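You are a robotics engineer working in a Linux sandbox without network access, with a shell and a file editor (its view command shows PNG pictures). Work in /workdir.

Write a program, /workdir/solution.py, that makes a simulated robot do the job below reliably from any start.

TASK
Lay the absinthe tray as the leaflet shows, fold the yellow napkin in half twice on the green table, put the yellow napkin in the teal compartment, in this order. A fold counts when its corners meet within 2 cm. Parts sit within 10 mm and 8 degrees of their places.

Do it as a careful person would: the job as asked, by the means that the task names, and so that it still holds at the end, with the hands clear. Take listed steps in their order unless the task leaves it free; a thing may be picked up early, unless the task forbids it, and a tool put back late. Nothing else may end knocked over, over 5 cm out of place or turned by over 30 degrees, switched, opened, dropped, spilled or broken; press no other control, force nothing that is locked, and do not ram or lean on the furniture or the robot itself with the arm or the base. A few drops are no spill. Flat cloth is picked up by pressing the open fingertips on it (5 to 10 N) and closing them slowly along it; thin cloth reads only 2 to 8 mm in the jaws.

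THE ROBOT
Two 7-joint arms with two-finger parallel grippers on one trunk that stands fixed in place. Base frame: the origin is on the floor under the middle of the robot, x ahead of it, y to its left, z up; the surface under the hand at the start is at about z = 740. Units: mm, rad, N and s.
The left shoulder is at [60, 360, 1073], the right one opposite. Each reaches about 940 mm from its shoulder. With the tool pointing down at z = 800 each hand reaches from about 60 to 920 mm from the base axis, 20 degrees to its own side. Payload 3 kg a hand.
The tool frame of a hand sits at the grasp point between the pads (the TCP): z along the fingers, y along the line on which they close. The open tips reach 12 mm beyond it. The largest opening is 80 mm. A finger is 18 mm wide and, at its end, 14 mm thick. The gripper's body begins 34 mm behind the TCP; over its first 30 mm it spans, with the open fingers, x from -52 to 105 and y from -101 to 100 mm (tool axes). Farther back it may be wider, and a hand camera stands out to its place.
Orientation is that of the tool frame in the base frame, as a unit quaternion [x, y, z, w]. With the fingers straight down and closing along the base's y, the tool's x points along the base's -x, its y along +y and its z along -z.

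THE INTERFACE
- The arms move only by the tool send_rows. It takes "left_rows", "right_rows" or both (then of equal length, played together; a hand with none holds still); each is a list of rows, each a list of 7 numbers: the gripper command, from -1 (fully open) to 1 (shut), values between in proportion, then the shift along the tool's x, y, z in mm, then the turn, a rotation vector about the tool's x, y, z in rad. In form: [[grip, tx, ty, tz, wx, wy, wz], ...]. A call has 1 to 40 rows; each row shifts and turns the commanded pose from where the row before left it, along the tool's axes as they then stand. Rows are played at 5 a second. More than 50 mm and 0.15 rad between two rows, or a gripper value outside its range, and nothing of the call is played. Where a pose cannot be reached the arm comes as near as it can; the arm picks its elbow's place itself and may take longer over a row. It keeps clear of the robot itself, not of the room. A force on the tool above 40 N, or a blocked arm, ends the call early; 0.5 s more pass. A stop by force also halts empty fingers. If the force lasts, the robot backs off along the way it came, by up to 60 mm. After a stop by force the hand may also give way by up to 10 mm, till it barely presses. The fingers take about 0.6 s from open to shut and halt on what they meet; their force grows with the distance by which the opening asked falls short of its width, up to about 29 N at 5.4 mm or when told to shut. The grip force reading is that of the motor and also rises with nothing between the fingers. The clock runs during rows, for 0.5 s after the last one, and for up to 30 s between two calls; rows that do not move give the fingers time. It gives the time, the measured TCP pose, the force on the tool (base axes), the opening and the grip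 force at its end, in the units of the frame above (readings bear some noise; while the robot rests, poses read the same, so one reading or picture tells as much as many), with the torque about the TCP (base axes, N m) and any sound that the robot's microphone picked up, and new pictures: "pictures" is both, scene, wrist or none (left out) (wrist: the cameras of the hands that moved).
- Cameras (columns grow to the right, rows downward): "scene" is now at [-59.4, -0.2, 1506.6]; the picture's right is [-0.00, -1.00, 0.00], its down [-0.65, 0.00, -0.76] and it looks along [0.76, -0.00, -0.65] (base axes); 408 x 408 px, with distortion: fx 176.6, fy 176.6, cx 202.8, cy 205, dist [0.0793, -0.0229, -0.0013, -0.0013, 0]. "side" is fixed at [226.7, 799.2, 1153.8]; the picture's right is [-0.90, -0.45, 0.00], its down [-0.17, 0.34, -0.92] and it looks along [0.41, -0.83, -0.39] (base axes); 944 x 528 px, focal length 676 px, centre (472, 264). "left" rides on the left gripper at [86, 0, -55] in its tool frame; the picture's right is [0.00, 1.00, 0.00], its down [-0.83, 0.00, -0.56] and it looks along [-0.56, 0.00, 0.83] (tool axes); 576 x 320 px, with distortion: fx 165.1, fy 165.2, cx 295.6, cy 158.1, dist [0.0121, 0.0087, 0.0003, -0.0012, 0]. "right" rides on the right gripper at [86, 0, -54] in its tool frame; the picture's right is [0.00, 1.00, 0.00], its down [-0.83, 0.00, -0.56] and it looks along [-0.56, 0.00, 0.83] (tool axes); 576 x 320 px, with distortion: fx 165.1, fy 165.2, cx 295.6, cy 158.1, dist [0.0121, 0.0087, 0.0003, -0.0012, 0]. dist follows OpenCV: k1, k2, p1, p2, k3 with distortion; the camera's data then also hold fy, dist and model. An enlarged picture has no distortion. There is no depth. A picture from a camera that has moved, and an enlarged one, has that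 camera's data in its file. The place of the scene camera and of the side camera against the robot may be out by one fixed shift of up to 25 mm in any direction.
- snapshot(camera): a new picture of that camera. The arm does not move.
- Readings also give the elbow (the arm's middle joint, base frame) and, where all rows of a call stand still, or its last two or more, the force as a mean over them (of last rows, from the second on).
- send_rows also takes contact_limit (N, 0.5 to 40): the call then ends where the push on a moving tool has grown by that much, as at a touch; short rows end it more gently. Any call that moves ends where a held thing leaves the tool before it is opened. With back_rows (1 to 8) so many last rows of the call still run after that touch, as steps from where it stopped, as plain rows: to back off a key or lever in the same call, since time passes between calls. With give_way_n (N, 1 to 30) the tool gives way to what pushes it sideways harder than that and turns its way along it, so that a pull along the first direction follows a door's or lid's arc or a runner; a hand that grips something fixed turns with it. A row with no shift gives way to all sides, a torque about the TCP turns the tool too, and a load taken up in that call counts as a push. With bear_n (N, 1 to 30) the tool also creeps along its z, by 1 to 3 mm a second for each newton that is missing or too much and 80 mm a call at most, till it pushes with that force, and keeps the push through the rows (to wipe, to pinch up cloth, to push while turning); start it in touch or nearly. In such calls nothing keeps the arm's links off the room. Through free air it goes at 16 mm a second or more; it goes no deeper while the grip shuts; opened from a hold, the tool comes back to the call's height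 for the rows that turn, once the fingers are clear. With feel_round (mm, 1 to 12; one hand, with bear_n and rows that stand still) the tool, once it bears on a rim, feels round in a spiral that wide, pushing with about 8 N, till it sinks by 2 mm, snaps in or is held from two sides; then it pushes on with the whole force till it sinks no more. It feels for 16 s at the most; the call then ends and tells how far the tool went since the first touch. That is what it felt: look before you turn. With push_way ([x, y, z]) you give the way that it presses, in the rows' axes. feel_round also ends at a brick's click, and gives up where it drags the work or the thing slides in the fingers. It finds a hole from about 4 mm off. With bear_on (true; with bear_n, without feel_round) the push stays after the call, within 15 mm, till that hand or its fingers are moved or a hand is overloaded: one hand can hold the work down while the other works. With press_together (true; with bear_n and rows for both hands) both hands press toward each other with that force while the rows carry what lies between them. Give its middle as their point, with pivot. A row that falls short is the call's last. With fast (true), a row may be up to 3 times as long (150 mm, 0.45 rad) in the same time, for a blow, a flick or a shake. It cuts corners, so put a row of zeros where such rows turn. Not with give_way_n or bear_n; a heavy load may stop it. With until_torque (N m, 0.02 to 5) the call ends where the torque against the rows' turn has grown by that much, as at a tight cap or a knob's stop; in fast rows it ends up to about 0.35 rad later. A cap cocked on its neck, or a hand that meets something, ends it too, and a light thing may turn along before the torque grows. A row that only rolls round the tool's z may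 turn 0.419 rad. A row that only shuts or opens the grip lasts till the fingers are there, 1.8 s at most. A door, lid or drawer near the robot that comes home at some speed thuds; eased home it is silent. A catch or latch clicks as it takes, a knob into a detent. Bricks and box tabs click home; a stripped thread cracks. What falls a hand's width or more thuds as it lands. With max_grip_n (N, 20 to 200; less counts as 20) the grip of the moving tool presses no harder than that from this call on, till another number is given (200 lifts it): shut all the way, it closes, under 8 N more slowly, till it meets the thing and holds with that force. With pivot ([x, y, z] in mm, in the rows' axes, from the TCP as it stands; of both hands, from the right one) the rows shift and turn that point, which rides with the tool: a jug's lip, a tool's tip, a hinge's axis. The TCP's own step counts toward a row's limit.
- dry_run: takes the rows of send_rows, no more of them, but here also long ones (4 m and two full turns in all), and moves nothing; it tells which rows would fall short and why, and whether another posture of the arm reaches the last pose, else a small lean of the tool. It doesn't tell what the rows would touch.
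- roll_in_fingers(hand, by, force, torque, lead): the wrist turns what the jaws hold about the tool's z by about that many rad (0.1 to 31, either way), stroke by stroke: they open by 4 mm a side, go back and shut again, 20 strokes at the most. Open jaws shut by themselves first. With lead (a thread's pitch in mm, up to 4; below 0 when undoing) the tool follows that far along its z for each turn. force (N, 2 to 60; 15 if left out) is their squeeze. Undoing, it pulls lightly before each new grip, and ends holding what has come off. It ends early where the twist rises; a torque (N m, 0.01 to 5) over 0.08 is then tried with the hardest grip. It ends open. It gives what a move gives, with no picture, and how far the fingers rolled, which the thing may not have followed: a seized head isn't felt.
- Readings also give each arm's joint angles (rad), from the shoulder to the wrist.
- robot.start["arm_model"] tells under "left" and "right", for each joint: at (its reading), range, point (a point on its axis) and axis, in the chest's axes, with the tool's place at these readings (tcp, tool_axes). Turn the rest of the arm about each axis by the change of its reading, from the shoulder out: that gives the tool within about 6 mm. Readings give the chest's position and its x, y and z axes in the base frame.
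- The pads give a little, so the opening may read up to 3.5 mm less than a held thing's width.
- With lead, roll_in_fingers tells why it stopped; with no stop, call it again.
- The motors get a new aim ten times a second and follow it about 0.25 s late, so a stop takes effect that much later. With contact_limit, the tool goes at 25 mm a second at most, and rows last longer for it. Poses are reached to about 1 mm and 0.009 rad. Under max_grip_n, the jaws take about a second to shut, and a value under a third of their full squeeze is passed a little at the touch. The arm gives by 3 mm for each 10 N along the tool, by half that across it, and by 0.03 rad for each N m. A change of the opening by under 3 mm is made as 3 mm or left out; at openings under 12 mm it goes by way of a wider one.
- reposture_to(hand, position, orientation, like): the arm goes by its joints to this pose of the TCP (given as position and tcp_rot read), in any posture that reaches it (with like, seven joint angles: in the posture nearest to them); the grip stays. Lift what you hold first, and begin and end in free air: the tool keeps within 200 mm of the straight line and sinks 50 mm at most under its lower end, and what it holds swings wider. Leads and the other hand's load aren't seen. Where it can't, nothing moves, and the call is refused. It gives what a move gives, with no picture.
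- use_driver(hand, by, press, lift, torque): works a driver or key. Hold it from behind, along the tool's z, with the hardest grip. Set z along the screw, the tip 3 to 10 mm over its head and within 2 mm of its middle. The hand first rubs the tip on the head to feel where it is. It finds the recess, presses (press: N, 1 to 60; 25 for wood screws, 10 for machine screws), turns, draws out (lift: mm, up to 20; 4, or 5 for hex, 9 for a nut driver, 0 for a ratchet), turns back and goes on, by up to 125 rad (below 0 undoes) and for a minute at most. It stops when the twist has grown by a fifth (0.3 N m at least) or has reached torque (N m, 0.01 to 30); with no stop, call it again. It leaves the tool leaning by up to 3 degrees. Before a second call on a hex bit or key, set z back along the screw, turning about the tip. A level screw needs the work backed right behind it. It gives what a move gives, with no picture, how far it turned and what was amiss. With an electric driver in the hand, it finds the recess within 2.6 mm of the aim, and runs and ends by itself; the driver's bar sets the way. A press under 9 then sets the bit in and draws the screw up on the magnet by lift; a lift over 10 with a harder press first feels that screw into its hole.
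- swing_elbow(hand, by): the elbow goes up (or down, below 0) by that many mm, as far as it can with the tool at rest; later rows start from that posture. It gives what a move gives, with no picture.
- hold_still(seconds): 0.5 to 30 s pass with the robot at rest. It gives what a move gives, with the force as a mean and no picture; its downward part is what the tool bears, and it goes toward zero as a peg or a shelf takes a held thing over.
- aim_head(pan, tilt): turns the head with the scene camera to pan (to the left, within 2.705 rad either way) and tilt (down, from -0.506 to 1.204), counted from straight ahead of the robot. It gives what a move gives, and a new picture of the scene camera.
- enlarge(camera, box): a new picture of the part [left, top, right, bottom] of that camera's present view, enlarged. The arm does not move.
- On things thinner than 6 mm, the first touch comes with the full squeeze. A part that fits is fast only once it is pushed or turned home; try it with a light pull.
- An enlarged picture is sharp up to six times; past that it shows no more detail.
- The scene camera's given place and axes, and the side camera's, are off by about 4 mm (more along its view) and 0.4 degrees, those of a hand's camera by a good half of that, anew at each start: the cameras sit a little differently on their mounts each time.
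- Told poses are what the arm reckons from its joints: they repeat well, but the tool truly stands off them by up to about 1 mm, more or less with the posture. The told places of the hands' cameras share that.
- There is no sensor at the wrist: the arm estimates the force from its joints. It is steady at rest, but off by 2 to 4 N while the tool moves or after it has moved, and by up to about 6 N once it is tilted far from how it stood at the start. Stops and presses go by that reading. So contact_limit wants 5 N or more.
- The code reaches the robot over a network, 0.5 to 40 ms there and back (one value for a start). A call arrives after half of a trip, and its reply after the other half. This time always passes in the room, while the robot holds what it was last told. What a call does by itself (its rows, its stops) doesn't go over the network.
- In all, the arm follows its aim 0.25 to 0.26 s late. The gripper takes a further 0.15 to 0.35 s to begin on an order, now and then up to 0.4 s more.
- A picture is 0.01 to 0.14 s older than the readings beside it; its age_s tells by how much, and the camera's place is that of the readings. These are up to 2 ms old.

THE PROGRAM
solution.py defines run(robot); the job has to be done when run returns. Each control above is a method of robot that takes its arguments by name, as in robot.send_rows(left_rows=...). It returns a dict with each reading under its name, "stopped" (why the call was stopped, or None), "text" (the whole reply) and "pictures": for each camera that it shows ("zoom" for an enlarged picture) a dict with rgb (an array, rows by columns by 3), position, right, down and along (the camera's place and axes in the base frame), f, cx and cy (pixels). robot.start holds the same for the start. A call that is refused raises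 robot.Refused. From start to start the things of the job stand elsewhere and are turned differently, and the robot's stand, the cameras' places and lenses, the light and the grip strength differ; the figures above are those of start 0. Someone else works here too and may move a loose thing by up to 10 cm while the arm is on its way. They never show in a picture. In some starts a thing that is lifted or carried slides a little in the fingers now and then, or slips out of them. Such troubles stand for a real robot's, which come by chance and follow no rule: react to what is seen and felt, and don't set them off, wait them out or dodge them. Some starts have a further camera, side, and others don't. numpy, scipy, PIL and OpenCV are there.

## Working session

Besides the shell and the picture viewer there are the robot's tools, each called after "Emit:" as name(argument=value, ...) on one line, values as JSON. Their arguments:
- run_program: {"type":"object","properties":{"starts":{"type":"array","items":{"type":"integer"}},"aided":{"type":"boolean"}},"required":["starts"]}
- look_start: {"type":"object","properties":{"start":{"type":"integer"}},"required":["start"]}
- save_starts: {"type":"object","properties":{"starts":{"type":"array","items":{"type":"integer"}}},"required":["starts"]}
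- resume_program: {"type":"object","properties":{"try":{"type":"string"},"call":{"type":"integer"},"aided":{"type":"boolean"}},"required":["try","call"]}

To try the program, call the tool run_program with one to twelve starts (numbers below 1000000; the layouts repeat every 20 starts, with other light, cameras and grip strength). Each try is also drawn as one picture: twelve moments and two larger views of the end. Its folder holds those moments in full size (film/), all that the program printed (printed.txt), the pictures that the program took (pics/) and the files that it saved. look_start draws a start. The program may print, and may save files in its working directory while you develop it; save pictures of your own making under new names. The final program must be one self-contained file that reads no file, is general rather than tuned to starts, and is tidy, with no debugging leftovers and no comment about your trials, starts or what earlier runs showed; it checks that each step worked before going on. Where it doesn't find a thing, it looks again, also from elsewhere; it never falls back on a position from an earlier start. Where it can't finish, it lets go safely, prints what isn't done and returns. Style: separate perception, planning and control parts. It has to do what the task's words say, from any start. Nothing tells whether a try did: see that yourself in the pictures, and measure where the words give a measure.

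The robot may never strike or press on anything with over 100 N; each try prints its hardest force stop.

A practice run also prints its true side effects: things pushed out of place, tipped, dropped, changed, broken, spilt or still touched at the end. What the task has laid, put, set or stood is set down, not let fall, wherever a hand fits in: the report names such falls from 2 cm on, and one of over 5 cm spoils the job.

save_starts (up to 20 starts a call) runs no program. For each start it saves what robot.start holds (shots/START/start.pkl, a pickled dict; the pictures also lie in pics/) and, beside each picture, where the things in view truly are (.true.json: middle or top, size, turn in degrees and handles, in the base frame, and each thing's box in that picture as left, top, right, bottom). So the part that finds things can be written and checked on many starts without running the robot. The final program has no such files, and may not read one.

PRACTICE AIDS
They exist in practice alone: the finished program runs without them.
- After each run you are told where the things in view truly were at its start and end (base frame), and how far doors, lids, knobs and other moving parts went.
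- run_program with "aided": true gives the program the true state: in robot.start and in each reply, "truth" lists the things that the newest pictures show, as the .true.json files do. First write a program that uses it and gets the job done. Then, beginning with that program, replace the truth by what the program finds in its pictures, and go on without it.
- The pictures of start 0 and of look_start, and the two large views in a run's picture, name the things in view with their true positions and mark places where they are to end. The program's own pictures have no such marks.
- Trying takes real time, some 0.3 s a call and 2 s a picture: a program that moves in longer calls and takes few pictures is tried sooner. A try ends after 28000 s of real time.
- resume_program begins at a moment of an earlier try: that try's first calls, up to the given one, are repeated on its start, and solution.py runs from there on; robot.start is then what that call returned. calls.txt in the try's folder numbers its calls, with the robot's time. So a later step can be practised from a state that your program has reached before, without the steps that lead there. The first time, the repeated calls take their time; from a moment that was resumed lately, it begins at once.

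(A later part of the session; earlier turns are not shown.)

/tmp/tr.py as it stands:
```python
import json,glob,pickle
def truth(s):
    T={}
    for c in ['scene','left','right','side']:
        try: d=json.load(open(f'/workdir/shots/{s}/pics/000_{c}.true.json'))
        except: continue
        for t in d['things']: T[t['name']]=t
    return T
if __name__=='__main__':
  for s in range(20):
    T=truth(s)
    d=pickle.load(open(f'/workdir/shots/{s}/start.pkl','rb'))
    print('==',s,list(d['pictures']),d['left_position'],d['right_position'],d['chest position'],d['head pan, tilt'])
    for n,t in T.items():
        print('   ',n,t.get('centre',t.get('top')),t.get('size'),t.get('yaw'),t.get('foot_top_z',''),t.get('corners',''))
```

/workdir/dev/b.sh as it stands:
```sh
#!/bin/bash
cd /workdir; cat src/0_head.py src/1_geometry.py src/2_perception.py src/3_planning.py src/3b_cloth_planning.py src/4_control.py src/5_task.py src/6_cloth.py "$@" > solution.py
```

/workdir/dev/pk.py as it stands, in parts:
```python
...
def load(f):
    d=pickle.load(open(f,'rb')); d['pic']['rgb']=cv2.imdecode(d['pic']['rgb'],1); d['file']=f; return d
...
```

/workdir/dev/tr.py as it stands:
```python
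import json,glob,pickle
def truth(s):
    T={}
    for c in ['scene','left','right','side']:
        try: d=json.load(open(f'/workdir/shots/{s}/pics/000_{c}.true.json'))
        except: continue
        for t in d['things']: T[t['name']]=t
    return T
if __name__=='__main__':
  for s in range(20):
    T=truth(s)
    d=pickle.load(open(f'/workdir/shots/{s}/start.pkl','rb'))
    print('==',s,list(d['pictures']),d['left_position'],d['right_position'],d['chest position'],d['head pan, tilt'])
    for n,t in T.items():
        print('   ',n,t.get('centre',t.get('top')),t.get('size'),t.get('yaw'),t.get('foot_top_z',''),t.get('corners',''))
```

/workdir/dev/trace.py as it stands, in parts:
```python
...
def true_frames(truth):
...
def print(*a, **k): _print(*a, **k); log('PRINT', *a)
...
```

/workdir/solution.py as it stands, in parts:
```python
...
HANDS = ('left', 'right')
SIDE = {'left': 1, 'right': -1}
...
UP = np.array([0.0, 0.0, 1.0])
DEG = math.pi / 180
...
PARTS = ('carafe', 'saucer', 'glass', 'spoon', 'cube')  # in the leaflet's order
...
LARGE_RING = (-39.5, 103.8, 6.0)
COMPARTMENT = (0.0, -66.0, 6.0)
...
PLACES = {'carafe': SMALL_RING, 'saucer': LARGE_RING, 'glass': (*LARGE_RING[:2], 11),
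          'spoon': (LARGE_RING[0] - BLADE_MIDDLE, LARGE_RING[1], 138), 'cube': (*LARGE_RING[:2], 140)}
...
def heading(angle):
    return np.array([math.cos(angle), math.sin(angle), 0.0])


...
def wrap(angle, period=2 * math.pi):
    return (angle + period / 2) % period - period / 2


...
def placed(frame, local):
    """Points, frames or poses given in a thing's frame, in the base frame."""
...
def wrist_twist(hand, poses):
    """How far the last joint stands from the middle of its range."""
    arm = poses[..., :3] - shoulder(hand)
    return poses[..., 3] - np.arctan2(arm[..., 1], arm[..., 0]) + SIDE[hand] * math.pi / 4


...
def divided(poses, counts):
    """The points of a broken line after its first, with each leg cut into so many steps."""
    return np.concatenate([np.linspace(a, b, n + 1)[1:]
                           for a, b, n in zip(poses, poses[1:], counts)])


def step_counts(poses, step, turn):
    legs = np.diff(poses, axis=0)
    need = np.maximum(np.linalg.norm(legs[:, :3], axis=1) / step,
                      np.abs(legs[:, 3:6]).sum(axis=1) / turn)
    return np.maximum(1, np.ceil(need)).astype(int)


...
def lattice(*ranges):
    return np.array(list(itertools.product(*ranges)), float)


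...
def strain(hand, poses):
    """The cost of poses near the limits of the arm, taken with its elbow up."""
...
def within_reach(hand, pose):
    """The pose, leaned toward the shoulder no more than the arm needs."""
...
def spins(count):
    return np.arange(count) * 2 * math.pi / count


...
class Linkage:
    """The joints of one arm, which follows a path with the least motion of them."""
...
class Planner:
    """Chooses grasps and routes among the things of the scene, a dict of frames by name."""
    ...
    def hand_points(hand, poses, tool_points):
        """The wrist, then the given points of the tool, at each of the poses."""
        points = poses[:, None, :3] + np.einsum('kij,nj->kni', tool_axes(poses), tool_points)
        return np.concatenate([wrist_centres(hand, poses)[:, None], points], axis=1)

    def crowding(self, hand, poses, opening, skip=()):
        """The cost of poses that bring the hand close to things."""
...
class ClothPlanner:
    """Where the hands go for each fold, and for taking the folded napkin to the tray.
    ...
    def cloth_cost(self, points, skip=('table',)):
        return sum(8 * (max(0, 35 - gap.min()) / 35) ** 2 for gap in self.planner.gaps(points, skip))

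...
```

```bash
cd /workdir; bash dev/b.sh dev/trace.py; cat > dev/tl2.py <<'E'
import sys,pickle; sys.path[:0]=['/workdir','/workdir/dev']
import os; os.makedirs('/tmp/fake',exist_ok=True); os.chdir('/tmp/fake')
from solution import *
from tr import truth
np.set_printoptions(precision=0,suppress=True,linewidth=200)
for k in range(20):
    st=pickle.load(open(f'/workdir/shots/{k}/start.pkl','rb')); scene=true_frames(list(truth(k).values())); scene.pop('napkin'); scene.pop('napkin_c')
    scene.setdefault('leaflet',np.array([scene['table'][0]+420,0,740,0.])); scene.setdefault('rest',placed(scene['spoon'],(-19,0,-18,math.pi/2)))
    for n in PARTS: scene[n]=placed(scene['tray'],(*PLACES[n],0))
    P=Planner(scene,{h:Linkage(h,st) for h in HANDS}); C=ClothPlanner(P); tray=scene['tray']
    print(k,'F',scene['table'][0].round(),'comp',placed(tray,COMPARTMENT)[:2],'rings',placed(tray,LARGE_RING)[:2],'yaw %.0f'%(tray[3]/DEG),'leaflet',scene['leaflet'][:2],'%.0f'%(scene['leaflet'][3]/DEG),'rest',scene['rest'][:2])
    for hand in HANDS:
      for lean in (16,0):
        out=[]
        for way in tray[3]+spins(4)+45*DEG:
            face=-SIDE[hand]
            end=np.array([*placed(tray,COMPARTMENT)+52*heading(way)+UP*14,way])
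            wanted=placed(end,[(x,0,z,-face*(math.pi/2),0,face*share*lean*DEG) for x,z,share in C.TRAY_LAYING])
            path=np.array([within_reach(hand,p) for p in wanted]); path[:,3]=np.unwrap(path[:,3])
            cloth=P.hand_points(hand,path[:2]*[1,1,1,1,0,0],C.HANGING); lying=placed(end,lattice((-52,),(-106,106),(20,60)))
            pp=divided(path,step_counts(path,30,1))
            out.append('%4.0f: s%5.0f c%5.0f cl%4.0f ln%3.0f tw%4.0f'%(wrap(way)/DEG,strain(hand,pp).max(),P.crowding(hand,pp,60,('table',)).max(),3*C.cloth_cost(np.vstack([*cloth[:,1:],lying]),('table','tray')),np.abs(path-wanted)[:,4:].max()/DEG,np.abs(wrist_twist(hand,pp)).max()/DEG))
        if hand=='right' or placed(tray,COMPARTMENT)[1]>-350: print('   ',hand[0],'%2d'%lean,' | '.join(out))
E
python3 dev/tl2.py
```

```text
0 F 370.0 comp [ 540. -302.] rings [ 713. -319.] yaw -109 leaflet [820.  14.] 1 rest [507. 363.]
    l 16  -64: s 1013 c    0 cl   0 ln 32 tw 126 |   26: s    4 c    0 cl   0 ln 19 tw 149 |  116: s 1034 c    0 cl  99 ln 32 tw  56 | -154: s    2 c    0 cl 117 ln 19 tw  39
    l  0  -64: s    2 c    2 cl   0 ln 32 tw 126 |   26: s    4 c    0 cl   0 ln 16 tw 149 |  116: s 1034 c    0 cl  99 ln 32 tw  56 | -154: s    1 c    0 cl 117 ln 19 tw  39
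    r 16  -64: s 1005 c 1007 cl   0 ln  0 tw 160 |   26: s    0 c    1 cl   0 ln  0 tw 118 |  116: s    0 c    0 cl  99 ln  0 tw  33 | -154: s    1 c    0 cl 117 ln  0 tw  67
    r  0  -64: s 1005 c    3 cl   0 ln  0 tw 160 |   26: s    0 c    0 cl   0 ln  0 tw 118 |  116: s    0 c    0 cl  99 ln  0 tw  33 | -154: s    0 c    0 cl 117 ln  0 tw  67
1 F 320.0 comp [ 491. -304.] rings [ 565. -462.] yaw -168 leaflet [ 715. -123.] -3 rest [482. 408.]
    l 16 -123: s    1 c    0 cl   0 ln 18 tw  73 |  -33: s 1006 c    0 cl   0 ln 30 tw 164 |   57: s    1 c    0 cl  99 ln 20 tw 115 |  147: s 1011 c    0 cl 117 ln 30 tw  24
    l  0 -123: s    1 c    0 cl   0 ln 11 tw  73 |  -33: s 1006 c    0 cl   0 ln 18 tw 164 |   57: s    2 c    0 cl  99 ln 20 tw 115 |  147: s 1011 c    0 cl 117 ln 30 tw  24
    r 16 -123: s    0 c 1007 cl   0 ln  0 tw 101 |  -33: s 1017 c    1 cl   0 ln  0 tw 189 |   57: s    0 c    0 cl  99 ln  0 tw  91 |  147: s    1 c    0 cl 117 ln  0 tw  14
    r  0 -123: s    0 c    3 cl   0 ln  0 tw 101 |  -33: s 1017 c    0 cl   0 ln  0 tw 189 |   57: s    0 c    0 cl  99 ln  0 tw  91 |  147: s    0 c    0 cl 117 ln  0 tw  14
2 F 420.0 comp [ 689. -243.] rings [ 525. -303.] yaw 97 leaflet [840.   0.] 0 rest [615. 456.]
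    l 16  142: s 1101 c    0 cl   0 ln 32 tw  40 | -128: s 1005 c 4045 cl  11 ln 32 tw  55 |  -38: s 1061 c    0 cl  99 ln 32 tw 142 |   52: s    3 c    1 cl 117 ln 32 tw 133
    l  0  142: s 1101 c    0 cl   0 ln 32 tw  40 | -128: s    3 c 4037 cl  11 ln 32 tw  55 |  -38: s 1028 c    2 cl  99 ln 32 tw 142 |   52: s    3 c    1 cl 117 ln 32 tw 133
    r 16  142: s    0 c 1007 cl   0 ln  0 tw   8 | -128: s    0 c    6 cl  11 ln  0 tw  90 |  -38: s 1013 c    0 cl  99 ln  0 tw 180 |   52: s    0 c    0 cl 117 ln  0 tw  97
    r  0  142: s    0 c    3 cl   0 ln  0 tw   8 | -128: s    0 c    0 cl  11 ln  0 tw  90 |  -38: s 1013 c    0 cl  99 ln  0 tw 180 |   52: s    0 c    0 cl 117 ln  0 tw  97
3 F 370.0 comp [ 703. -357.] rings [ 543. -425.] yaw 100 leaflet [801.  -2.] 6 rest [599. 424.]
    r 16  145: s    0 c 1007 cl   0 ln  0 tw  16 | -125: s    0 c    4 cl   0 ln  0 tw 104 |  -35: s 1012 c    0 cl  99 ln  0 tw 178 |   55: s    0 c    0 cl 117 ln  0 tw  84
    r  0  145: s    0 c    3 cl   0 ln  0 tw  16 | -125: s    0 c    0 cl   0 ln  0 tw 104 |  -35: s 1012 c    0 cl  99 ln  0 tw 178 |   55: s    0 c    0 cl 117 ln  0 tw  84
4 F 420.0 comp [ 592. -351.] rings [ 766. -354.] yaw -104 leaflet [787.  62.] 2 rest [570. 386.]
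    r 16  -59: s 1009 c 1007 cl   0 ln  0 tw 170 |   31: s    0 c    1 cl   0 ln  0 tw 108 |  121: s    0 c    0 cl  99 ln  0 tw  21 | -149: s    0 c    0 cl 117 ln  0 tw  78
    r  0  -59: s 1009 c    3 cl   0 ln  0 tw 170 |   31: s    0 c    0 cl   0 ln  0 tw 108 |  121: s    0 c    0 cl  99 ln  0 tw  21 | -149: s    0 c    0 cl 117 ln  0 tw  78
5 F 420.0 comp [ 586. -440.] rings [ 598. -266.] yaw -17 leaflet [840.   0.] 0 rest [620. 375.]
    r 16   28: s    0 c 1007 cl   0 ln  0 tw 102 |  118: s    0 c    1 cl   0 ln  0 tw  14 | -152: s    0 c    0 cl  99 ln  0 tw  86 |  -62: s 1011 c    0 cl 117 ln  0 tw 176
    r  0   28: s    0 c    3 cl   0 ln  0 tw 102 |  118: s    0 c    0 cl   0 ln  0 tw  14 | -152: s    0 c    0 cl  99 ln  0 tw  86 |  -62: s 1011 c    0 cl 117 ln  0 tw 176
6 F 470.0 comp [ 801. -213.] rings [ 633. -261.] yaw 93 leaflet [890.   0.] 0 rest [652. 499.]
    l 16  138: s 1228 c 4031 cl  56 ln 32 tw  50 | -132: s 1041 c 4046 cl 257 ln 32 tw  44 |  -42: s 1162 c    0 cl 104 ln 32 tw 131 |   48: s 1052 c 1011 cl 117 ln 32 tw 143
    l  0  138: s 1228 c   10 cl  56 ln 32 tw  50 | -132: s 1041 c 4047 cl 257 ln 32 tw  44 |  -42: s 1101 c    4 cl 104 ln 32 tw 131 |   48: s 1044 c    3 cl 117 ln 32 tw 143
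    r 16  138: s    1 c 1007 cl  56 ln 14 tw  12 | -132: s    1 c    7 cl 257 ln 24 tw  84 |  -42: s 1011 c    1 cl 104 ln  9 tw 175 |   48: s    1 c 1007 cl 117 ln 17 tw 101
    r  0  138: s    1 c    3 cl  56 ln 14 tw  12 | -132: s    1 c    0 cl 257 ln 24 tw  84 |  -42: s 1012 c    4 cl 104 ln  0 tw 175 |   48: s    1 c 1007 cl 117 ln  3 tw 101
7 F 370.0 comp [ 542. -313.] rings [ 616. -155.] yaw -38 leaflet [858.  17.] -1 rest [650. 484.]
    l 16    7: s 1009 c 1006 cl   0 ln 27 tw 167 |   97: s 1033 c    2 cl   0 ln 29 tw  76 | -173: s 1004 c    0 cl  99 ln 26 tw  20 |  -83: s 1014 c    0 cl 117 ln 29 tw 108
    l  0    7: s 1009 c    3 cl   0 ln 20 tw 167 |   97: s 1033 c    0 cl   0 ln 29 tw  76 | -173: s 1004 c    1 cl  99 ln 26 tw  20 |  -83: s    2 c    2 cl 117 ln 29 tw 108
    r 16    7: s    1 c 1007 cl   0 ln  0 tw 134 |   97: s    0 c    1 cl   0 ln  0 tw  50 | -173: s    1 c    0 cl  99 ln  0 tw  47 |  -83: s    2 c    0 cl 117 ln  0 tw 143
    r  0    7: s    1 c    3 cl   0 ln  0 tw 134 |   97: s    0 c    0 cl   0 ln  0 tw  50 | -173: s    0 c    0 cl  99 ln  0 tw  47 |  -83: s    2 c    0 cl 117 ln  0 tw 143
8 F 470.0 comp [ 606. -436.] rings [ 772. -382.] yaw -85 leaflet [890.   0.] 0 rest [670. 325.]
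    r 16  -40: s 1011 c 1007 cl   0 ln  0 tw 176 |   50: s    0 c    1 cl   0 ln  0 tw  82 |  140: s    0 c    0 cl  99 ln  0 tw  19 | -130: s    0 c    0 cl 117 ln  0 tw 108
    r  0  -40: s 1011 c    3 cl   0 ln  0 tw 176 |   50: s    0 c    0 cl   0 ln  0 tw  82 |  140: s    0 c    0 cl  99 ln  0 tw  19 | -130: s    0 c    0 cl 117 ln  0 tw 108
9 F 370.0 comp [ 696. -337.] rings [ 526. -376.] yaw 90 leaflet [ 861. -161.] 1 rest [652. 338.]
    l 16  135: s 1245 c 4030 cl   2 ln 32 tw  43 | -135: s 1056 c 4046 cl   6 ln 32 tw  51 |  -45: s 1177 c    0 cl  99 ln 32 tw 138 |   45: s 1049 c    1 cl 117 ln 32 tw 136
    l  0  135: s 1245 c 1010 cl   2 ln 32 tw  43 | -135: s 1049 c 4041 cl   6 ln 32 tw  51 |  -45: s 1113 c    2 cl  99 ln 32 tw 138 |   45: s 1045 c    2 cl 117 ln 32 tw 136
    r 16  135: s    0 c 1007 cl   2 ln  0 tw   6 | -135: s    0 c    6 cl   6 ln  0 tw  92 |  -45: s 1013 c    0 cl  99 ln  0 tw 181 |   45: s    0 c    0 cl 117 ln  0 tw  95
    r  0  135: s    0 c    3 cl   2 ln  0 tw   6 | -135: s    0 c    0 cl   6 ln  0 tw  92 |  -45: s 1013 c    0 cl  99 ln  0 tw 181 |   45: s    0 c    0 cl 117 ln  0 tw  95
10 F 270.0 comp [ 470. -546.] rings [ 631. -481.] yaw -81 leaflet [ 675. -127.] 2 rest [462. 305.]
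    r 16  -36: s    4 c 1007 cl   0 ln  0 tw 151 |   54: s    0 c    1 cl   0 ln  0 tw  63 |  144: s    2 c    0 cl  99 ln  0 tw  36 | -126: s    0 c    0 cl 117 ln  0 tw 131
    r  0  -36: s    4 c    3 cl   0 ln  0 tw 151 |   54: s    0 c    0 cl   0 ln  0 tw  63 |  144: s    0 c    0 cl  99 ln  0 tw  36 | -126: s    0 c    0 cl 117 ln  0 tw 131
11 F 470.0 comp [ 709. -492.] rings [ 865. -415.] yaw -77 leaflet [890.   0.] 0 rest [674. 342.]
    r 16  -32: s 1005 c 1007 cl   0 ln  0 tw 160 |   58: s    0 c    1 cl   0 ln  0 tw  70 |  148: s    2 c    0 cl  99 ln  4 tw  28 | -122: s    0 c    0 cl 117 ln  0 tw 119
    r  0  -32: s 1005 c    3 cl   0 ln  0 tw 160 |   58: s    0 c    0 cl   0 ln  0 tw  70 |  148: s    2 c    0 cl  99 ln  4 tw  28 | -122: s    0 c    0 cl 117 ln  0 tw 119
12 F 270.0 comp [ 537. -387.] rings [ 432. -526.] yaw 130 leaflet [683.  61.] 5 rest [555. 336.]
    r 16  175: s    1 c 1007 cl   0 ln  0 tw  44 |  -95: s    1 c    1 cl   0 ln  0 tw 140 |   -5: s    1 c    0 cl  99 ln  0 tw 138 |   85: s    0 c    0 cl 117 ln  0 tw  54
    r  0  175: s    0 c    3 cl   0 ln  0 tw  44 |  -95: s    1 c    0 cl   0 ln  0 tw 140 |   -5: s    1 c    0 cl  99 ln  0 tw 138 |   85: s    0 c    0 cl 117 ln  0 tw  54
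13 F 370.0 comp [ 733. -442.] rings [ 562. -406.] yaw 65 leaflet [790.   0.] 0 rest [586. 368.]
    r 16  110: s    0 c 1007 cl   0 ln  0 tw  23 | -160: s    1 c    6 cl   0 ln  7 tw  74 |  -70: s 1007 c    0 cl  99 ln  0 tw 166 |   20: s    0 c    0 cl 117 ln  0 tw 110
    r  0  110: s    0 c    3 cl   0 ln  0 tw  23 | -160: s    1 c    0 cl   0 ln  7 tw  74 |  -70: s 1007 c    0 cl  99 ln  0 tw 166 |   20: s    0 c    0 cl 117 ln  0 tw 110
14 F 420.0 comp [ 681. -428.] rings [ 691. -602.] yaw 170 leaflet [840.   0.] 0 rest [627. 262.]
    r 16 -145: s    0 c 1007 cl   0 ln  0 tw  90 |  -55: s 1013 c    1 cl   0 ln  0 tw 180 |   35: s    0 c    0 cl  99 ln  0 tw  97 |  125: s    0 c    0 cl 117 ln  0 tw   8
    r  0 -145: s    0 c    3 cl   0 ln  0 tw  90 |  -55: s 1013 c    0 cl   0 ln  0 tw 180 |   35: s    0 c    0 cl  99 ln  0 tw  97 |  125: s    0 c    0 cl 117 ln  0 tw   8
15 F 470.0 comp [ 667. -385.] rings [ 816. -475.] yaw -134 leaflet [869.  41.] -3 rest [708. 350.]
    r 16  -89: s    2 c 1007 cl   0 ln  0 tw 144 |    1: s    0 c    1 cl   0 ln  0 tw 132 |   91: s    0 c    0 cl  99 ln  0 tw  47 | -179: s    0 c    0 cl 117 ln  0 tw  49
    r  0  -89: s    2 c    3 cl   0 ln  0 tw 144 |    1: s    0 c    0 cl   0 ln  0 tw 132 |   91: s    0 c    0 cl  99 ln  0 tw  47 | -179: s    0 c    0 cl 117 ln  0 tw  49
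16 F 270.0 comp [ 449. -301.] rings [ 623. -316.] yaw -108 leaflet [757.  10.] 1 rest [468. 365.]
    l 16  -63: s    1 c    0 cl   0 ln 28 tw 132 |   27: s    2 c    2 cl   0 ln  0 tw 143 |  117: s 1004 c    0 cl  99 ln 32 tw  49 | -153: s    1 c    0 cl 117 ln  4 tw  46
    l  0  -63: s    1 c    0 cl   0 ln 12 tw 132 |   27: s    2 c    0 cl   0 ln  0 tw 143 |  117: s 1004 c    0 cl  99 ln 32 tw  49 | -153: s    1 c    0 cl 117 ln  4 tw  46
    r 16  -63: s 1006 c 1007 cl   0 ln  0 tw 161 |   27: s 1007 c    1 cl   0 ln  0 tw 119 |  117: s    0 c    0 cl  99 ln  0 tw  35 | -153: s 1006 c    0 cl 117 ln  0 tw  66
    r  0  -63: s 1006 c    3 cl   0 ln  0 tw 161 |   27: s 1007 c    0 cl   0 ln  0 tw 119 |  117: s    0 c    0 cl  99 ln  0 tw  35 | -153: s    1 c    0 cl 117 ln  0 tw  66
17 F 420.0 comp [ 723. -222.] rings [ 549. -219.] yaw 76 leaflet [840.   0.] 0 rest [723. 497.]
    l 16  121: s 1111 c    1 cl   2 ln 31 tw  64 | -149: s 1021 c 7061 cl 121 ln 31 tw  31 |  -59: s 1069 c    1 cl 100 ln 31 tw 118 |   31: s 2020 c 1007 cl 117 ln 30 tw 156
    l  0  121: s 1111 c    1 cl   2 ln 31 tw  64 | -149: s 1021 c 4033 cl 121 ln 31 tw  31 |  -59: s 1034 c 2021 cl 100 ln 31 tw 118 |   31: s 2013 c    4 cl 117 ln 30 tw 156
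    r 16  121: s    0 c 1007 cl   2 ln  0 tw  30 | -149: s    0 c    5 cl 121 ln  8 tw  66 |  -59: s 1005 c    0 cl 100 ln  0 tw 159 |   31: s    1 c 2019 cl 117 ln  0 tw 117
    r  0  121: s    0 c    3 cl   2 ln  0 tw  30 | -149: s    0 c    0 cl 121 ln  8 tw  66 |  -59: s 1005 c    1 cl 100 ln  0 tw 159 |   31: s    0 c 1007 cl 117 ln  0 tw 117
18 F 320.0 comp [ 565. -345.] rings [ 652. -496.] yaw -163 leaflet [788.  74.] 3 rest [454. 389.]
    l 16 -118: s 1016 c    1 cl   0 ln 29 tw  75 |  -28: s 2051 c    0 cl   0 ln 29 tw 166 |   62: s 1023 c    2 cl  99 ln 27 tw 112 |  152: s 1079 c    0 cl 117 ln 29 tw  22
    l  0 -118: s 1008 c    2 cl   0 ln 28 tw  75 |  -28: s 2025 c    2 cl   0 ln 29 tw 166 |   62: s 1023 c    0 cl  99 ln 27 tw 112 |  152: s 1079 c    0 cl 117 ln 29 tw  22
    r 16 -118: s    0 c 1007 cl   0 ln  0 tw 111 |  -28: s 1010 c    1 cl   0 ln  0 tw 174 |   62: s    0 c    0 cl  99 ln  0 tw  80 |  152: s    0 c    0 cl 117 ln  0 tw  21
    r  0 -118: s    0 c    3 cl   0 ln  0 tw 111 |  -28: s 1010 c    0 cl   0 ln  0 tw 174 |   62: s    0 c    0 cl  99 ln  0 tw  80 |  152: s    0 c    0 cl 117 ln  0 tw  21
19 F 420.0 comp [ 612. -442.] rings [ 639. -270.] yaw -22 leaflet [888. -71.] 9 rest [562. 375.]
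    r 16   23: s    0 c 1007 cl   0 ln  0 tw 106 |  113: s    0 c    1 cl   0 ln  0 tw  19 | -157: s    0 c    0 cl  99 ln  0 tw  80 |  -67: s 1009 c    0 cl 117 ln  0 tw 171
    r  0   23: s    0 c    3 cl   0 ln  0 tw 106 |  113: s    0 c    0 cl   0 ln  0 tw  19 | -157: s    0 c    0 cl  99 ln  0 tw  80 |  -67: s 1009 c    0 cl 117 ln  0 tw 171
```

```bash
cd /workdir; ls runs/083_start761/ runs/083_start761/v | head -80; cat dev/pk.py dev/snap.py dev/z.py
```

```text
runs/083_start761/:
calls.txt
film
film.png
log.txt
pics
printed.txt
solution.py
tape.pkl
v

runs/083_start761/v:
000_survey.pkl
001_survey.pkl
002_survey.pkl
003_survey.pkl
004_survey.pkl
005_survey.pkl
006_survey.pkl
007_survey.pkl
008_edge.pkl
009_lying.pkl
010_side.pkl
011_side.pkl
012_lying.pkl
013_corner.pkl
014_corner.pkl
015_corner.pkl
016_corner.pkl
017_lying.pkl
018_lying.pkl
019_tips.pkl
020_tips.pkl
021_tips.pkl
022_tips.pkl
023_tips.pkl
024_lying.pkl
025_corner.pkl
026_hang.pkl
027_hang.pkl
028_c.pkl
029_lying.pkl
030_tips.pkl
031_tips.pkl
032_tips.pkl
033_tips.pkl
034_lying.pkl
035_corner.pkl
036_hang.pkl
037_hang.pkl
038_c.pkl
039_lying.pkl
040_lying.pkl
import pickle,glob,cv2,numpy as np
def load(f):
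    d=pickle.load(open(f,'rb')); d['pic']['rgb']=cv2.imdecode(d['pic']['rgb'],1); d['file']=f; return d
def sheet(ims,cols=3,w=None,out='/tmp/m.png',labels=None):
    ims=[np.ascontiguousarray(i if i.ndim==3 else np.dstack([i]*3)).astype('u1') for i in ims]
    if w: ims=[cv2.resize(i,(w,int(i.shape[0]*w/i.shape[1])),interpolation=cv2.INTER_AREA if w<i.shape[1] else cv2.INTER_CUBIC) for i in ims]
    H=max(i.shape[0] for i in ims); W=max(i.shape[1] for i in ims); rows=-(-len(ims)//cols); S=np.zeros((H*rows,W*cols,3),'u1')
    for k,i in enumerate(ims):
        if labels: i=i.copy(); cv2.putText(i,str(labels[k]),(3,13),0,.42,(255,0,255),1)
        S[k//cols*H:k//cols*H+i.shape[0],k%cols*W:k%cols*W+i.shape[1]]=i
    cv2.imwrite(out,S[...,::-1])
if __name__=='__main__':
    import sys
    fs=[f for p in sys.argv[3:] for f in sorted(glob.glob(p))]
    sheet([load(f)['pic']['rgb'] for f in fs],int(sys.argv[1]),int(sys.argv[2]),labels=[f.split('start')[-1].replace('/v/',' ')[:-4] for f in fs])

def snap(tag, point, span, cams=('side', 'scene')):
    w = DEV.w; DEV.tag = tag; point = np.array(point[:3], float)
    for c in cams:
        if c in HANDS: w.eyes.look(c, point, span)
        elif c in w.arms.robot.start['pictures']: Camera(w.arms.robot, c).look(point, span)

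# ---- cloth-only harness with real perception
def skip_tray(stow=True):
    TrayLayer.lay_next = lambda self: True; DEV.skip = ['cube']
    if not stow:
        def stow_(self):
            self.look_at_napkin('left', 0, 300); self.eyes.folded_napkin('left', self.loose_way); return True
        NapkinFolder.stow = stow_
```

```bash
cd /workdir; cat src/2_perception.py
```

```text
# ======================================================================== perception

Layer = namedtuple('Layer', 'z lines colour weight', defaults=(None, 1))
Match = namedtuple('Match', 'fit frame')

# Tints are log(red / green), log(blue / green) and log(green), counted from those of the table.
COLOURS = {
    'green': ((0, 0, -0.1), (0.2, 0.2, 1.2)),
    'yellow': ((0.45, -0.88, 0.35), (0.3, 0.55, 1.3)),
    'white': ((0.28, 0.17, 0.9), (0.2, 0.2, 0.7)),
    'paper': ((0.28, 0.13, 0.6), (0.2, 0.2, 0.7)),
    'wood': ((0.56, -0.19, 0.2), (0.22, 0.22, 0.9)),
    'teal': ((-0.42, 0.33, 0), (0.3, 0.25, 1)),
    'steel': ((0.25, 0.15, 0.4), (0.3, 0.22, 2.5)),
}


def circle(radius, x=0, y=0):
    return (ring(radius, 0, 36)[[*range(36), 0], :2] + [x, y]).tolist()


def mirrored(half):
    """A closed outline from its half at positive y, given with x falling."""
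    return [*half, *[(x, -y) for x, y in reversed(half)], half[0]]


def box(length, width, x=0, y=0):
    return np.add(mirrored([(length, width), (-length, width)]), [x, y]).tolist()


SPOON_OUTLINE = mirrored([(75.5, 0), (60, 10.8), (18, 19.6), (13, 19.6), (7, 17.6), (-10.5, 6),
                          (-11, 4.1), (-71, 5.9), (-75.5, 2.5)])
RINGS = [circle(58.2, *LARGE_RING[:2]), circle(30.5, *SMALL_RING[:2])]

# What a camera above sees of each thing: level lines, counterclockwise round their colour.
MODELS = {
    'table': [Layer(0, [[(-8.7, 400), (-8.7, -400)]], 'green')],
    'leaflet': [Layer(1, [[(0, 210), (0, -210)]], 'paper'),
                Layer(9, [[(10, 210), (0, 210)], [(0, -210), (10, -210)]], 'paper', 0.5)],
    'tray': [Layer(6, [box(99, 98, *COMPARTMENT[:2])], 'teal', 0.5), Layer(6, RINGS, None, 2),
             Layer(21, [box(106, 171)])],
    'rest': [Layer(6, [box(120, 25)], 'wood')],
    'saucer': [Layer(15, [circle(50)], 'white'), Layer(18.5, [circle(53.8)])],
    'carafe': [Layer(107.5, [circle(11.6)], 'wood'), Layer(50, [circle(27)], None, 0.5),
               Layer(1, [circle(26.5)], None, 0.5)],
    'spoon': [Layer(2, [SPOON_OUTLINE], 'steel')],
    'cube': [Layer(16, [box(8, 8)], 'white'), Layer(16, [box(8, 8)]), Layer(0, [box(8, 8)])],
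    'glass': [Layer(127.3, [circle(36.4)], None, 2), Layer(102, [circle(33.4)]),
              Layer(47, [circle(19.8)]), Layer(3, [circle(32.3)])],
}
EDGE = [Layer(0, [[(-8.7, 80), (-8.7, -80)]], 'green')]
HULLS = {'leaflet': [(x, y, 1.75 * x) for x in (0, 150) for y in (-212, 212)],
         'saucer': ring(52, 15, 24)}
CELL = {'table': 3, 'leaflet': 5, 'tray': 6, 'rest': 5, 'saucer': 3, 'spoon': 3}  # else 2 mm
GOOD_FIT = {'table': 0.4, 'leaflet': 0.5, 'tray': 0.55, 'rest': 0.45, 'saucer': 0.5, 'carafe': 0.3,
            'spoon': 0.34, 'cube': 0.36, 'glass': 0.22}
PAD_CORNER = (8.1, 50.0, -4.9)  # of an open finger, where it is nearest to the camera
FINGER_OUTLINES = [[(-1, 13), (15, 13), (15, -8), (-1, -8)], [(7, -5), (17, -5), (34, -36), (14, -36)]]
PAD_EDGES = [(-13, -7.4), (0, 0), (0, -1.5), (10, -7.3)]  # as seen from 100 mm


def likeness(colour, tints):
    middle, spread = np.float32(COLOURS[colour])
    apart = (tints - middle) / spread
    return np.clip(2 - 1.5 * np.sqrt(np.einsum('ijk,ijk->ij', apart, apart)), 0, 1)


class Patch:
    """A level grid of square cells; its rows run along x and its columns along y."""

    def __init__(self, centre, reach, cell):
        self.half = np.ceil(np.broadcast_to(reach, 2) / cell).astype(int)
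        self.origin, self.cell = np.asarray(centre)[:3] - [*self.half * cell, 0], cell
        self.size = tuple((2 * self.half[::-1] + 1).tolist())

    def points(self, rows, columns):
        return self.origin + self.cell * np.stack([rows, columns, 0 * rows], axis=-1)


class View:
    """A picture without distortion, and the camera that took it."""

    def __init__(self, picture, place, axes):
        self.place, self.axes = np.asarray(place, float), axes
        f, cx, cy = picture['f'], picture['cx'] - 0.5, picture['cy'] - 0.5
        self.lens = np.array([[f, 0, cx], [0, f, cy], [0, 0, 1]])
        red, green, blue = np.log(picture['rgb'].astype('f4') + 6).transpose(2, 0, 1)
        self.tints = cv2.GaussianBlur(np.dstack([red - green, blue - green, green]), (0, 0), 0.7)
        self.clear = np.ones(green.shape, 'f4')

    def pixels(self, points):
        seen = (points - self.place) @ self.axes.T @ self.lens.T
        return seen[..., :2] / np.maximum(seen[..., 2:], 1)

    def rays(self, pixels):
        pixels = np.concatenate([pixels, np.ones_like(pixels[..., :1])], axis=-1)
        return pixels @ np.linalg.inv(self.lens).T @ self.axes

    def box(self, point, span):
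        """The part of the picture, in its own proportions, that shows a span round a point."""
        size = np.array(self.clear.shape[::-1])
        depth = (point - self.place) @ self.axes[2]
        half = size / 2 * np.clip(span * self.lens[0, 0] / depth / size[1], 1 / 6, 1)
        middle = np.clip(self.pixels(point), half, size - half)
        return [*middle - half, *middle + half]

    def hide(self, points):
        """Leaves out what lies behind the hull of the points."""
        hull = cv2.convexHull(np.clip(self.pixels(points), -1e4, 1e4).astype('i4'))
        cv2.fillConvexPoly(self.clear, hull, 0)

    def cross_out(self, name, frame):
        """Leaves out a thing that has been found, lest its edges pass for another's."""
        if name in HULLS:
            self.hide(placed(frame, HULLS[name]))
        for layer in MODELS[name]:
            for line in layer.lines:
                pixels = self.pixels(placed(frame, [(x, y, layer.z) for x, y in line]))
                cv2.polylines(self.clear, [np.clip(pixels, -1e4, 1e4).astype('i4')], False, 0, 5)

    def table_tint(self):
        red, blue, _ = self.tints.transpose(2, 0, 1)
        return self.tints[(red < -0.08) & (red > -0.45) & (blue < -0.15) & (blue > -0.6)]

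    def plan(self, image, patch):
        """An image of this view laid onto a patch, and where the view covers it."""
        cells = np.column_stack([(0, patch.cell, 0), (patch.cell, 0, 0), patch.origin - self.place])
        mapping = self.lens @ self.axes @ cells
        flags = cv2.INTER_LINEAR | cv2.WARP_INVERSE_MAP
        return (cv2.warpPerspective(image, mapping, patch.size, None, flags, cv2.BORDER_REPLICATE),
                cv2.warpPerspective(self.clear, mapping, patch.size, None, flags))

    def evidence(self, patch, colour):
        """Per cell: the doubled direction of any edge there, however faint, and the colour."""
        distance = abs(self.place[2] - patch.origin[2])
        fine = int(np.clip(round(patch.cell * self.lens[0, 0] / distance / 1.3), 1, 4))
        middle = patch.points(*patch.half)
        finer = Patch(middle, (patch.half * fine + fine // 2 - 0.01) * patch.cell / fine,
                      patch.cell / fine)
        tints, clear = self.plan(self.tints, finer)
        dx, dy = (cv2.Sobel(tints, -1, *order, scale=1 / 8) for order in ((0, 1), (1, 0)))
        xx, yy, xy = (np.einsum('ijk,ijk->ij', a, b) for a, b in ((dx, dx), (dy, dy), (dx, dy)))
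        layers = np.dstack([xx - yy, 2 * xy, xx + yy, clear])
        layers = cv2.GaussianBlur(cv2.resize(layers, patch.size, interpolation=cv2.INTER_AREA),
                                  (0, 0), 0.7)
        clear = (layers[..., 3:] > 0.95).astype('f4')
        if not clear.any():
            return 0, clear
        edges = layers[..., :2] / (layers[..., 2:3] + 4 * np.median(layers[..., 2:3][clear > 0]))
        shade = (cv2.resize(likeness(colour, tints), patch.size, interpolation=cv2.INTER_AREA)
                 if colour else 0 * clear)
        return np.dstack([edges, shade]) * clear, clear


def extent(layer):
    return np.linalg.norm(np.concatenate(layer.lines), axis=1).max()


def templates(layer, yaws, cell, half):
    """For each yaw, the evidence that a layer should leave, as weights per cell."""
    pieces = []
    for line in layer.lines:
        corners = np.array(line) @ [1, 1j] / cell
        counts = np.ceil(2 * np.abs(np.diff(corners))).astype(int)
        pieces.append(np.append(corners[0], divided(corners, counts)))
    middles = np.concatenate([(piece[1:] + piece[:-1]) / 2 for piece in pieces])
    steps = np.concatenate([np.diff(piece) for piece in pieces])
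    shares = layer.weight * np.abs(steps) / np.abs(steps).sum()
    for turn in np.exp(1j * yaws):
        points, outward = middles * turn + half * (1 + 1j), -1j * turn * steps / np.abs(steps)
        marks = [(0, points, (outward ** 2).real), (1, points, (outward ** 2).imag)]
        if layer.colour:
            marks += [(2, points - side * outward * max(1, 2 / cell), side) for side in (1, -1)]
        weights = np.zeros((2 * half + 1, 2 * half + 1, 3), 'f4')
        for kind, at, value in marks:
            np.add.at(weights, (np.rint(at.real).astype(int), np.rint(at.imag).astype(int), kind),
                      value * shares)
        yield weights


def search(model, views, frame, reach, turns, cell):
    """Where near a frame, and in which of the turns from it, a model fits the views best."""
    yaws, reach = frame[3] + np.asarray(turns, float), np.ceil(np.broadcast_to(reach, 2) / cell)
    fits = np.zeros((len(yaws), *(2 * reach + 1).astype(int)), 'f4')
    for layer in model:
        half = int((extent(layer) + 2) / cell) + 3
        patch = Patch(frame[:3] + UP * layer.z, (reach + half - 0.01) * cell, cell)
        found, cover = map(sum, zip(*(view.evidence(patch, layer.colour) for view in views)))
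        found = np.zeros(3, 'f4') + found / np.maximum(cover, 1)
        for fit, weights in zip(fits, templates(layer, yaws, cell, half)):
            fit += cv2.matchTemplate(found, weights, cv2.TM_CCORR)
    fits /= sum(layer.weight * (2 if layer.colour else 1) for layer in model)
    peak = np.array(np.unravel_index(fits.argmax(), fits.shape))
    low = np.maximum(peak - 3, 0)
    near = fits[tuple(slice(a, b + 4) for a, b in zip(low, peak))]
    turn, *cells = low + ndimage.center_of_mass(np.maximum(near - fits.max() * 0.9, 1e-9))
    return Match(float(fits.max()), np.array([*frame[:2] + (cells - reach) * cell, frame[2],
                                              np.interp(turn, range(len(yaws)), yaws)]))


def locate(name, views, frame, reach, swing):
    """The best match for a thing within a reach and a turn of a frame, coarse and then fine."""
    model, cell = MODELS[name], CELL.get(name, 2)
    swing = min(swing, math.pi / SYMMETRY.get(name, 1)) * (SYMMETRY.get(name) != 24)
    for cell in (cell, cell / 4):
        step = 1.2 * cell / max(map(extent, model))
        count = math.ceil(swing / step)
        match = search(model, views, frame, reach, step * np.arange(-count, count + 1), cell)
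        frame, reach, swing = match.frame, np.minimum(reach, 2 * cell), min(swing, step)
    return match


def napkin_outline(views, centre, reach, cell=0.5):
    """The points round the largest yellow area near a centre and at its height."""
    patch = Patch(centre, reach, cell)
    plans = [view.plan(likeness('yellow', view.tints), patch) for view in views]
    vote = sum((yellow - 0.5) * clear for yellow, clear in plans)
    mask = (cv2.GaussianBlur(vote, (0, 0), 1.3) > 0.01).astype('u1')
    contours = cv2.findContours(mask, cv2.RETR_EXTERNAL, cv2.CHAIN_APPROX_NONE)[0]
    if not any(cv2.contourArea(contour) * cell ** 2 > 1500 for contour in contours):
        return None
    columns, rows = max(contours, key=cv2.contourArea)[:, 0].T
    return patch.points(rows, columns)


def area(outline):
    return cv2.contourArea(outline[:, :2].astype('f4'))


def farthest(outline, way):
    """The tip of an outline in a direction."""
    along = outline @ heading(way)
    middle = outline[along > along.max() - 2].mean(axis=0)
    return middle + heading(way) * (along.max() - middle @ heading(way))


def corners_of(outline, way=0.0):
    """Near left, near right, far right and far left, looking along a way."""
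    return np.array([farthest(outline, way + turn * DEG) for turn in (135, -135, -45, 45)])


class Camera:
    """The head's camera."""

    def __init__(self, robot, name):
        self.robot, self.name = robot, name
        self.whole, self.tint = robot.start['pictures'][name], np.zeros(3, 'f4')

    def shoot(self, box):
        return self.robot.enlarge(camera=self.name, box=list(map(float, box)))['pictures']['zoom']

    def view(self, picture):
        view = View(picture, picture['position'],
                    np.array([picture['right'], picture['down'], picture['along']]))
        view.tints -= self.tint
        return view

    def look(self, point, span):
        return self.view(self.shoot(self.view(self.whole).box(point, span)))

    def balance(self, views):
        """Counts all tints from that of the table in these views."""
        self.tint = np.median(np.concatenate([view.table_tint() for view in views]), axis=0)


class HandCamera(Camera):
    """A hand's camera. Its mount is a little off, so it is measured against the fingers."""

    def __init__(self, robot, arms, hand):
        super().__init__(robot, hand)
        told, pose = super().view(self.whole), arms.pose(hand)
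        self.arms, self.axes = arms, told.axes @ tool_axes(pose)
        self.place = (told.place - pose[:3]) @ tool_axes(pose)

    def calibrate(self, pictures):
        """Takes pictures in which the open fingers stand before changing ground."""
        views = [View(picture, 100 * UP, np.array([[0, 1, 0], [1, 0, 0], -UP]))
                 for picture in pictures]
        self.balance(views)
        ends = []
        for side in (1, -1):
            model = [Layer(0, [np.multiply(PAD_EDGES, (1, side))])]
            corner = search(model, views, np.array([44, 60 * side, 0, 0]), 9, [0], 0.4).frame
            ends.append(np.array([corner[1], corner[0], 100]))
        middle = (ends[0] + ends[1]) * PAD_CORNER[1] / (ends[0][0] - ends[1][0])
        self.place = np.multiply(PAD_CORNER, (1, 0, 1)) - middle @ self.axes

    def stance(self):
        return self.arms.pose(self.name), self.arms.opening(self.name)

    def view(self, picture, stance=None):
        """The view in a pose and with an opening, less the hand itself and the horizon."""
        pose, opening = stance or self.stance()
        axes = tool_axes(pose)
        view = View(picture, pose[:3] + axes @ self.place, self.axes @ axes.T)
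        view.tints -= self.tint
        for side, outline in itertools.product((1, -1), FINGER_OUTLINES):
            corners = [(x, (opening / 2 + y) * side, z) for x in (-12, 12) for y, z in outline]
            view.hide(pose[:3] + corners @ axes.T)
        view.hide(pose[:3] + lattice((-900, 16), (-900, 900), (-35,)) @ axes.T)
        grid = np.dstack(np.meshgrid(*map(np.arange, view.clear.shape[::-1]))).astype('f4')
        view.clear *= view.rays(grid)[..., 2] < -0.1
        return view


class Eyes:
    """Keeps the scene, a dict of frames by name, and measures the napkin."""

    def __init__(self, robot, arms):
        self.cameras = {hand: HandCamera(robot, arms, hand) for hand in HANDS}
        self.head = Camera(robot, 'scene')
        self.scene, self.napkin, self.shots = {}, None, {hand: [] for hand in HANDS}

    def glance(self, near):
        """Takes each hand's picture of the table under it, and one of what lies nearer."""
        for hand, camera in self.cameras.items():
            column = camera.whole['cx']
            for top in (2, 102) if near else (102,):
                picture = camera.shoot((column - 180, top, column + 180, top + 200))
                self.shots[hand].append((picture, camera.stance()))

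    def take_stock(self, laid):
        """Finds all but the laid parts in the glances taken; returns the names that it missed."""
        views, missed = [], []
        for hand, camera in self.cameras.items():
            shots, self.shots[hand] = self.shots[hand], []
            if not self.scene:
                camera.calibrate([picture for picture, _ in shots[1:]])
            views += [camera.view(*shot) for shot in shots]
        outline = napkin_outline(views, np.array([600, 0, TABLE + 1]), (450, 650), 2)
        if outline is None:
            missed.append('napkin')
        else:
            self.napkin = corners_of(outline)
        for name in MODELS:
            settled = name in laid or (name == 'table' and name in self.scene)
            if not settled and not self.recognise(name, views):
                missed.append(name)
                continue
            for view in views:
                view.cross_out(name, self.scene[name])
        return missed

    def recognise(self, name, views):
        """Looks for a thing where it was last, and then everywhere."""
        known = self.scene.get(name)
        if known is not None and self.confirm(name, views, known, 12):
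            if np.all(np.abs(self.scene[name] - known) < (5, 5, 1, 2 * DEG)):
                self.scene[name] = known  # it may have been measured from nearer by
            return True
        front = self.scene.get('table', [370])[0]
        if name == 'table':
            searches = [((front, 0, TABLE), (220, 0), 0)]
        else:
            searches = [((front + 350, 0, TABLE), (350, 700), 0.25 if name == 'leaflet' else 4)]
        if name == 'spoon' and 'rest' in self.scene:
            searches.append((self.scene['rest'][:3] + UP * HEIGHT['rest'], 60, 4))
        match = max((locate(name, views, np.append(middle, 0), reach, swing)
                     for middle, reach, swing in searches), key=lambda match: match.fit)
        if name in PARTS and match.frame[2] == TABLE:
            match = locate(name, views, shifted(match.frame, UP * self.footing(match.frame)), 8, 0.1)
        return self.accept(name, match, lenient=True)

    def footing(self, frame):
        """How far the tray's floor raises a part that lies in that place."""
        _, _, length, width, _, floor = SOLIDS['tray'][0]
        x, y, _ = seen_from(self.scene.get('tray', np.zeros(4)), frame[:3])
        return floor * (abs(x) < length and abs(y) < width)

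    def look(self, hand, point, span):
        return self.cameras[hand].look(point, span)

    def look_at(self, hand, name, span):
        return self.look(hand, self.scene[name][:3] + UP * HEIGHT[name], span)

    def accept(self, name, match, lenient):
        good = match.fit > GOOD_FIT[name] * (0.7 if lenient else 1)
        if good:
            self.scene[name] = match.frame
        return good

    def confirm(self, name, views, frame, reach, swing=0.2, lenient=False):
        """Notes where a thing is, if it is seen within reach of a frame."""
        return self.accept(name, locate(name, views, frame, reach, swing), lenient)

    def has_moved(self, hand, name):
        """Whether a thing fits a hand's view clearly better elsewhere than where it was."""
        views, frame = [self.look(hand, self.scene[name][:3], 1000)], self.scene[name]
        here, best = locate(name, views, frame, 6, 0.04), locate(name, views, frame, 110, 0.3)
        return best.fit > max(here.fit + 0.12, 0.6 * GOOD_FIT[name])

    def outline(self, hand, point, span):
        outline = napkin_outline([self.look(hand, point, span)], point, 0.65 * span)
        if outline is None:
            raise Trouble('the napkin is not in sight')
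        return outline

    def corner(self, hand, point, way):
        """The napkin's corner that points a given way, from near by."""
        return farthest(self.outline(hand, point, 160), way)

    def measure_edge(self, hand, point):
        """Notes exactly where the table's front edge is, which passes near the point."""
        match = search(EDGE, [self.look(hand, point, 200)], np.append(point, 0), (25, 0), [0], 1)
        if match.fit < 0.5:
            raise Trouble('the edge of the table is not in sight')
        self.scene['table'] = match.frame

    def lying(self, hand, folds):
        """The outline of the napkin, if it covers what so many folds leave of it."""
        outline = self.outline(hand, self.napkin.mean(axis=0), 440 - 50 * folds)
        share = area(outline) * 2 ** folds / NAPKIN_SIDE ** 2
        if abs(share - 1) > 0.1 + 0.05 * folds:
            raise Trouble(f'the napkin is not seen lying {FOLDED[folds]}')
        self.napkin = corners_of(outline)
        return outline

    def napkin_sides(self):
        """The corners of the open napkin, each seen by the hand that stands over its side."""
        corners = self.napkin.copy()
        for hand, side in zip(HANDS, ([0, 3], [1, 2])):
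            corners[side] = corners_of(self.outline(hand, corners[side].mean(axis=0), 280))[side]
        if np.abs(corners - self.napkin).max() > 12:
            raise Trouble('the napkin has moved')
        return corners

    def strip_end(self, expected):
        """The frame at the far left corner of the once folded napkin, x along that."""
        left, right = (self.corner(hand, placed(expected, (0, y, 2)), expected[3] + turn * DEG)
                       for hand, y, turn in zip(HANDS, (0, -NAPKIN_SIDE / 2), (45, -45)))
        return np.array([*left[:2], TABLE, bearing(left - right) - math.pi / 2])

    def nearest_tip(self, point):
        """The napkin's corner that is nearest to the robot, as the head sees it."""
        view = self.head.look(point, 150)
        if not self.head.tint.any():
            self.head.balance([view])
            view.tints -= self.head.tint
        outline = napkin_outline([view], point, 110)
        return point if outline is None else farthest(outline, math.pi)

    def folded_napkin(self, hand, way):
        """The loose corners, which point about that way, and the closed one, from its sides."""
        outline = self.lying(hand, 2)
        loose = farthest(outline, way)
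        frame = np.append(loose, bearing(outline.mean(axis=0) - loose))
        local = seen_from(frame, outline)
        cuts = [local[np.abs(local[:, 0] - x) < 3, 1] for x in (130, 145, 160)]
        left, right = np.mean([(cut.max(), cut.min()) for cut in cuts], axis=0)
        self.napkin = corners_of(outline, way + 45 * DEG)
        return loose, placed(frame, (145 + (left - right) / 2, (left + right) / 2, 0))

    def napkin_in_tray(self, hand):
        frame = placed(self.scene['tray'], (*COMPARTMENT, 0))
        outline = seen_from(frame, self.outline(hand, frame[:3] + UP * 4, 330))
        within = np.abs(outline[:, :2]).max(axis=1) < 104
        return within.mean() > 0.85 and 0.18 < area(outline) / NAPKIN_SIDE ** 2 < 0.3
```

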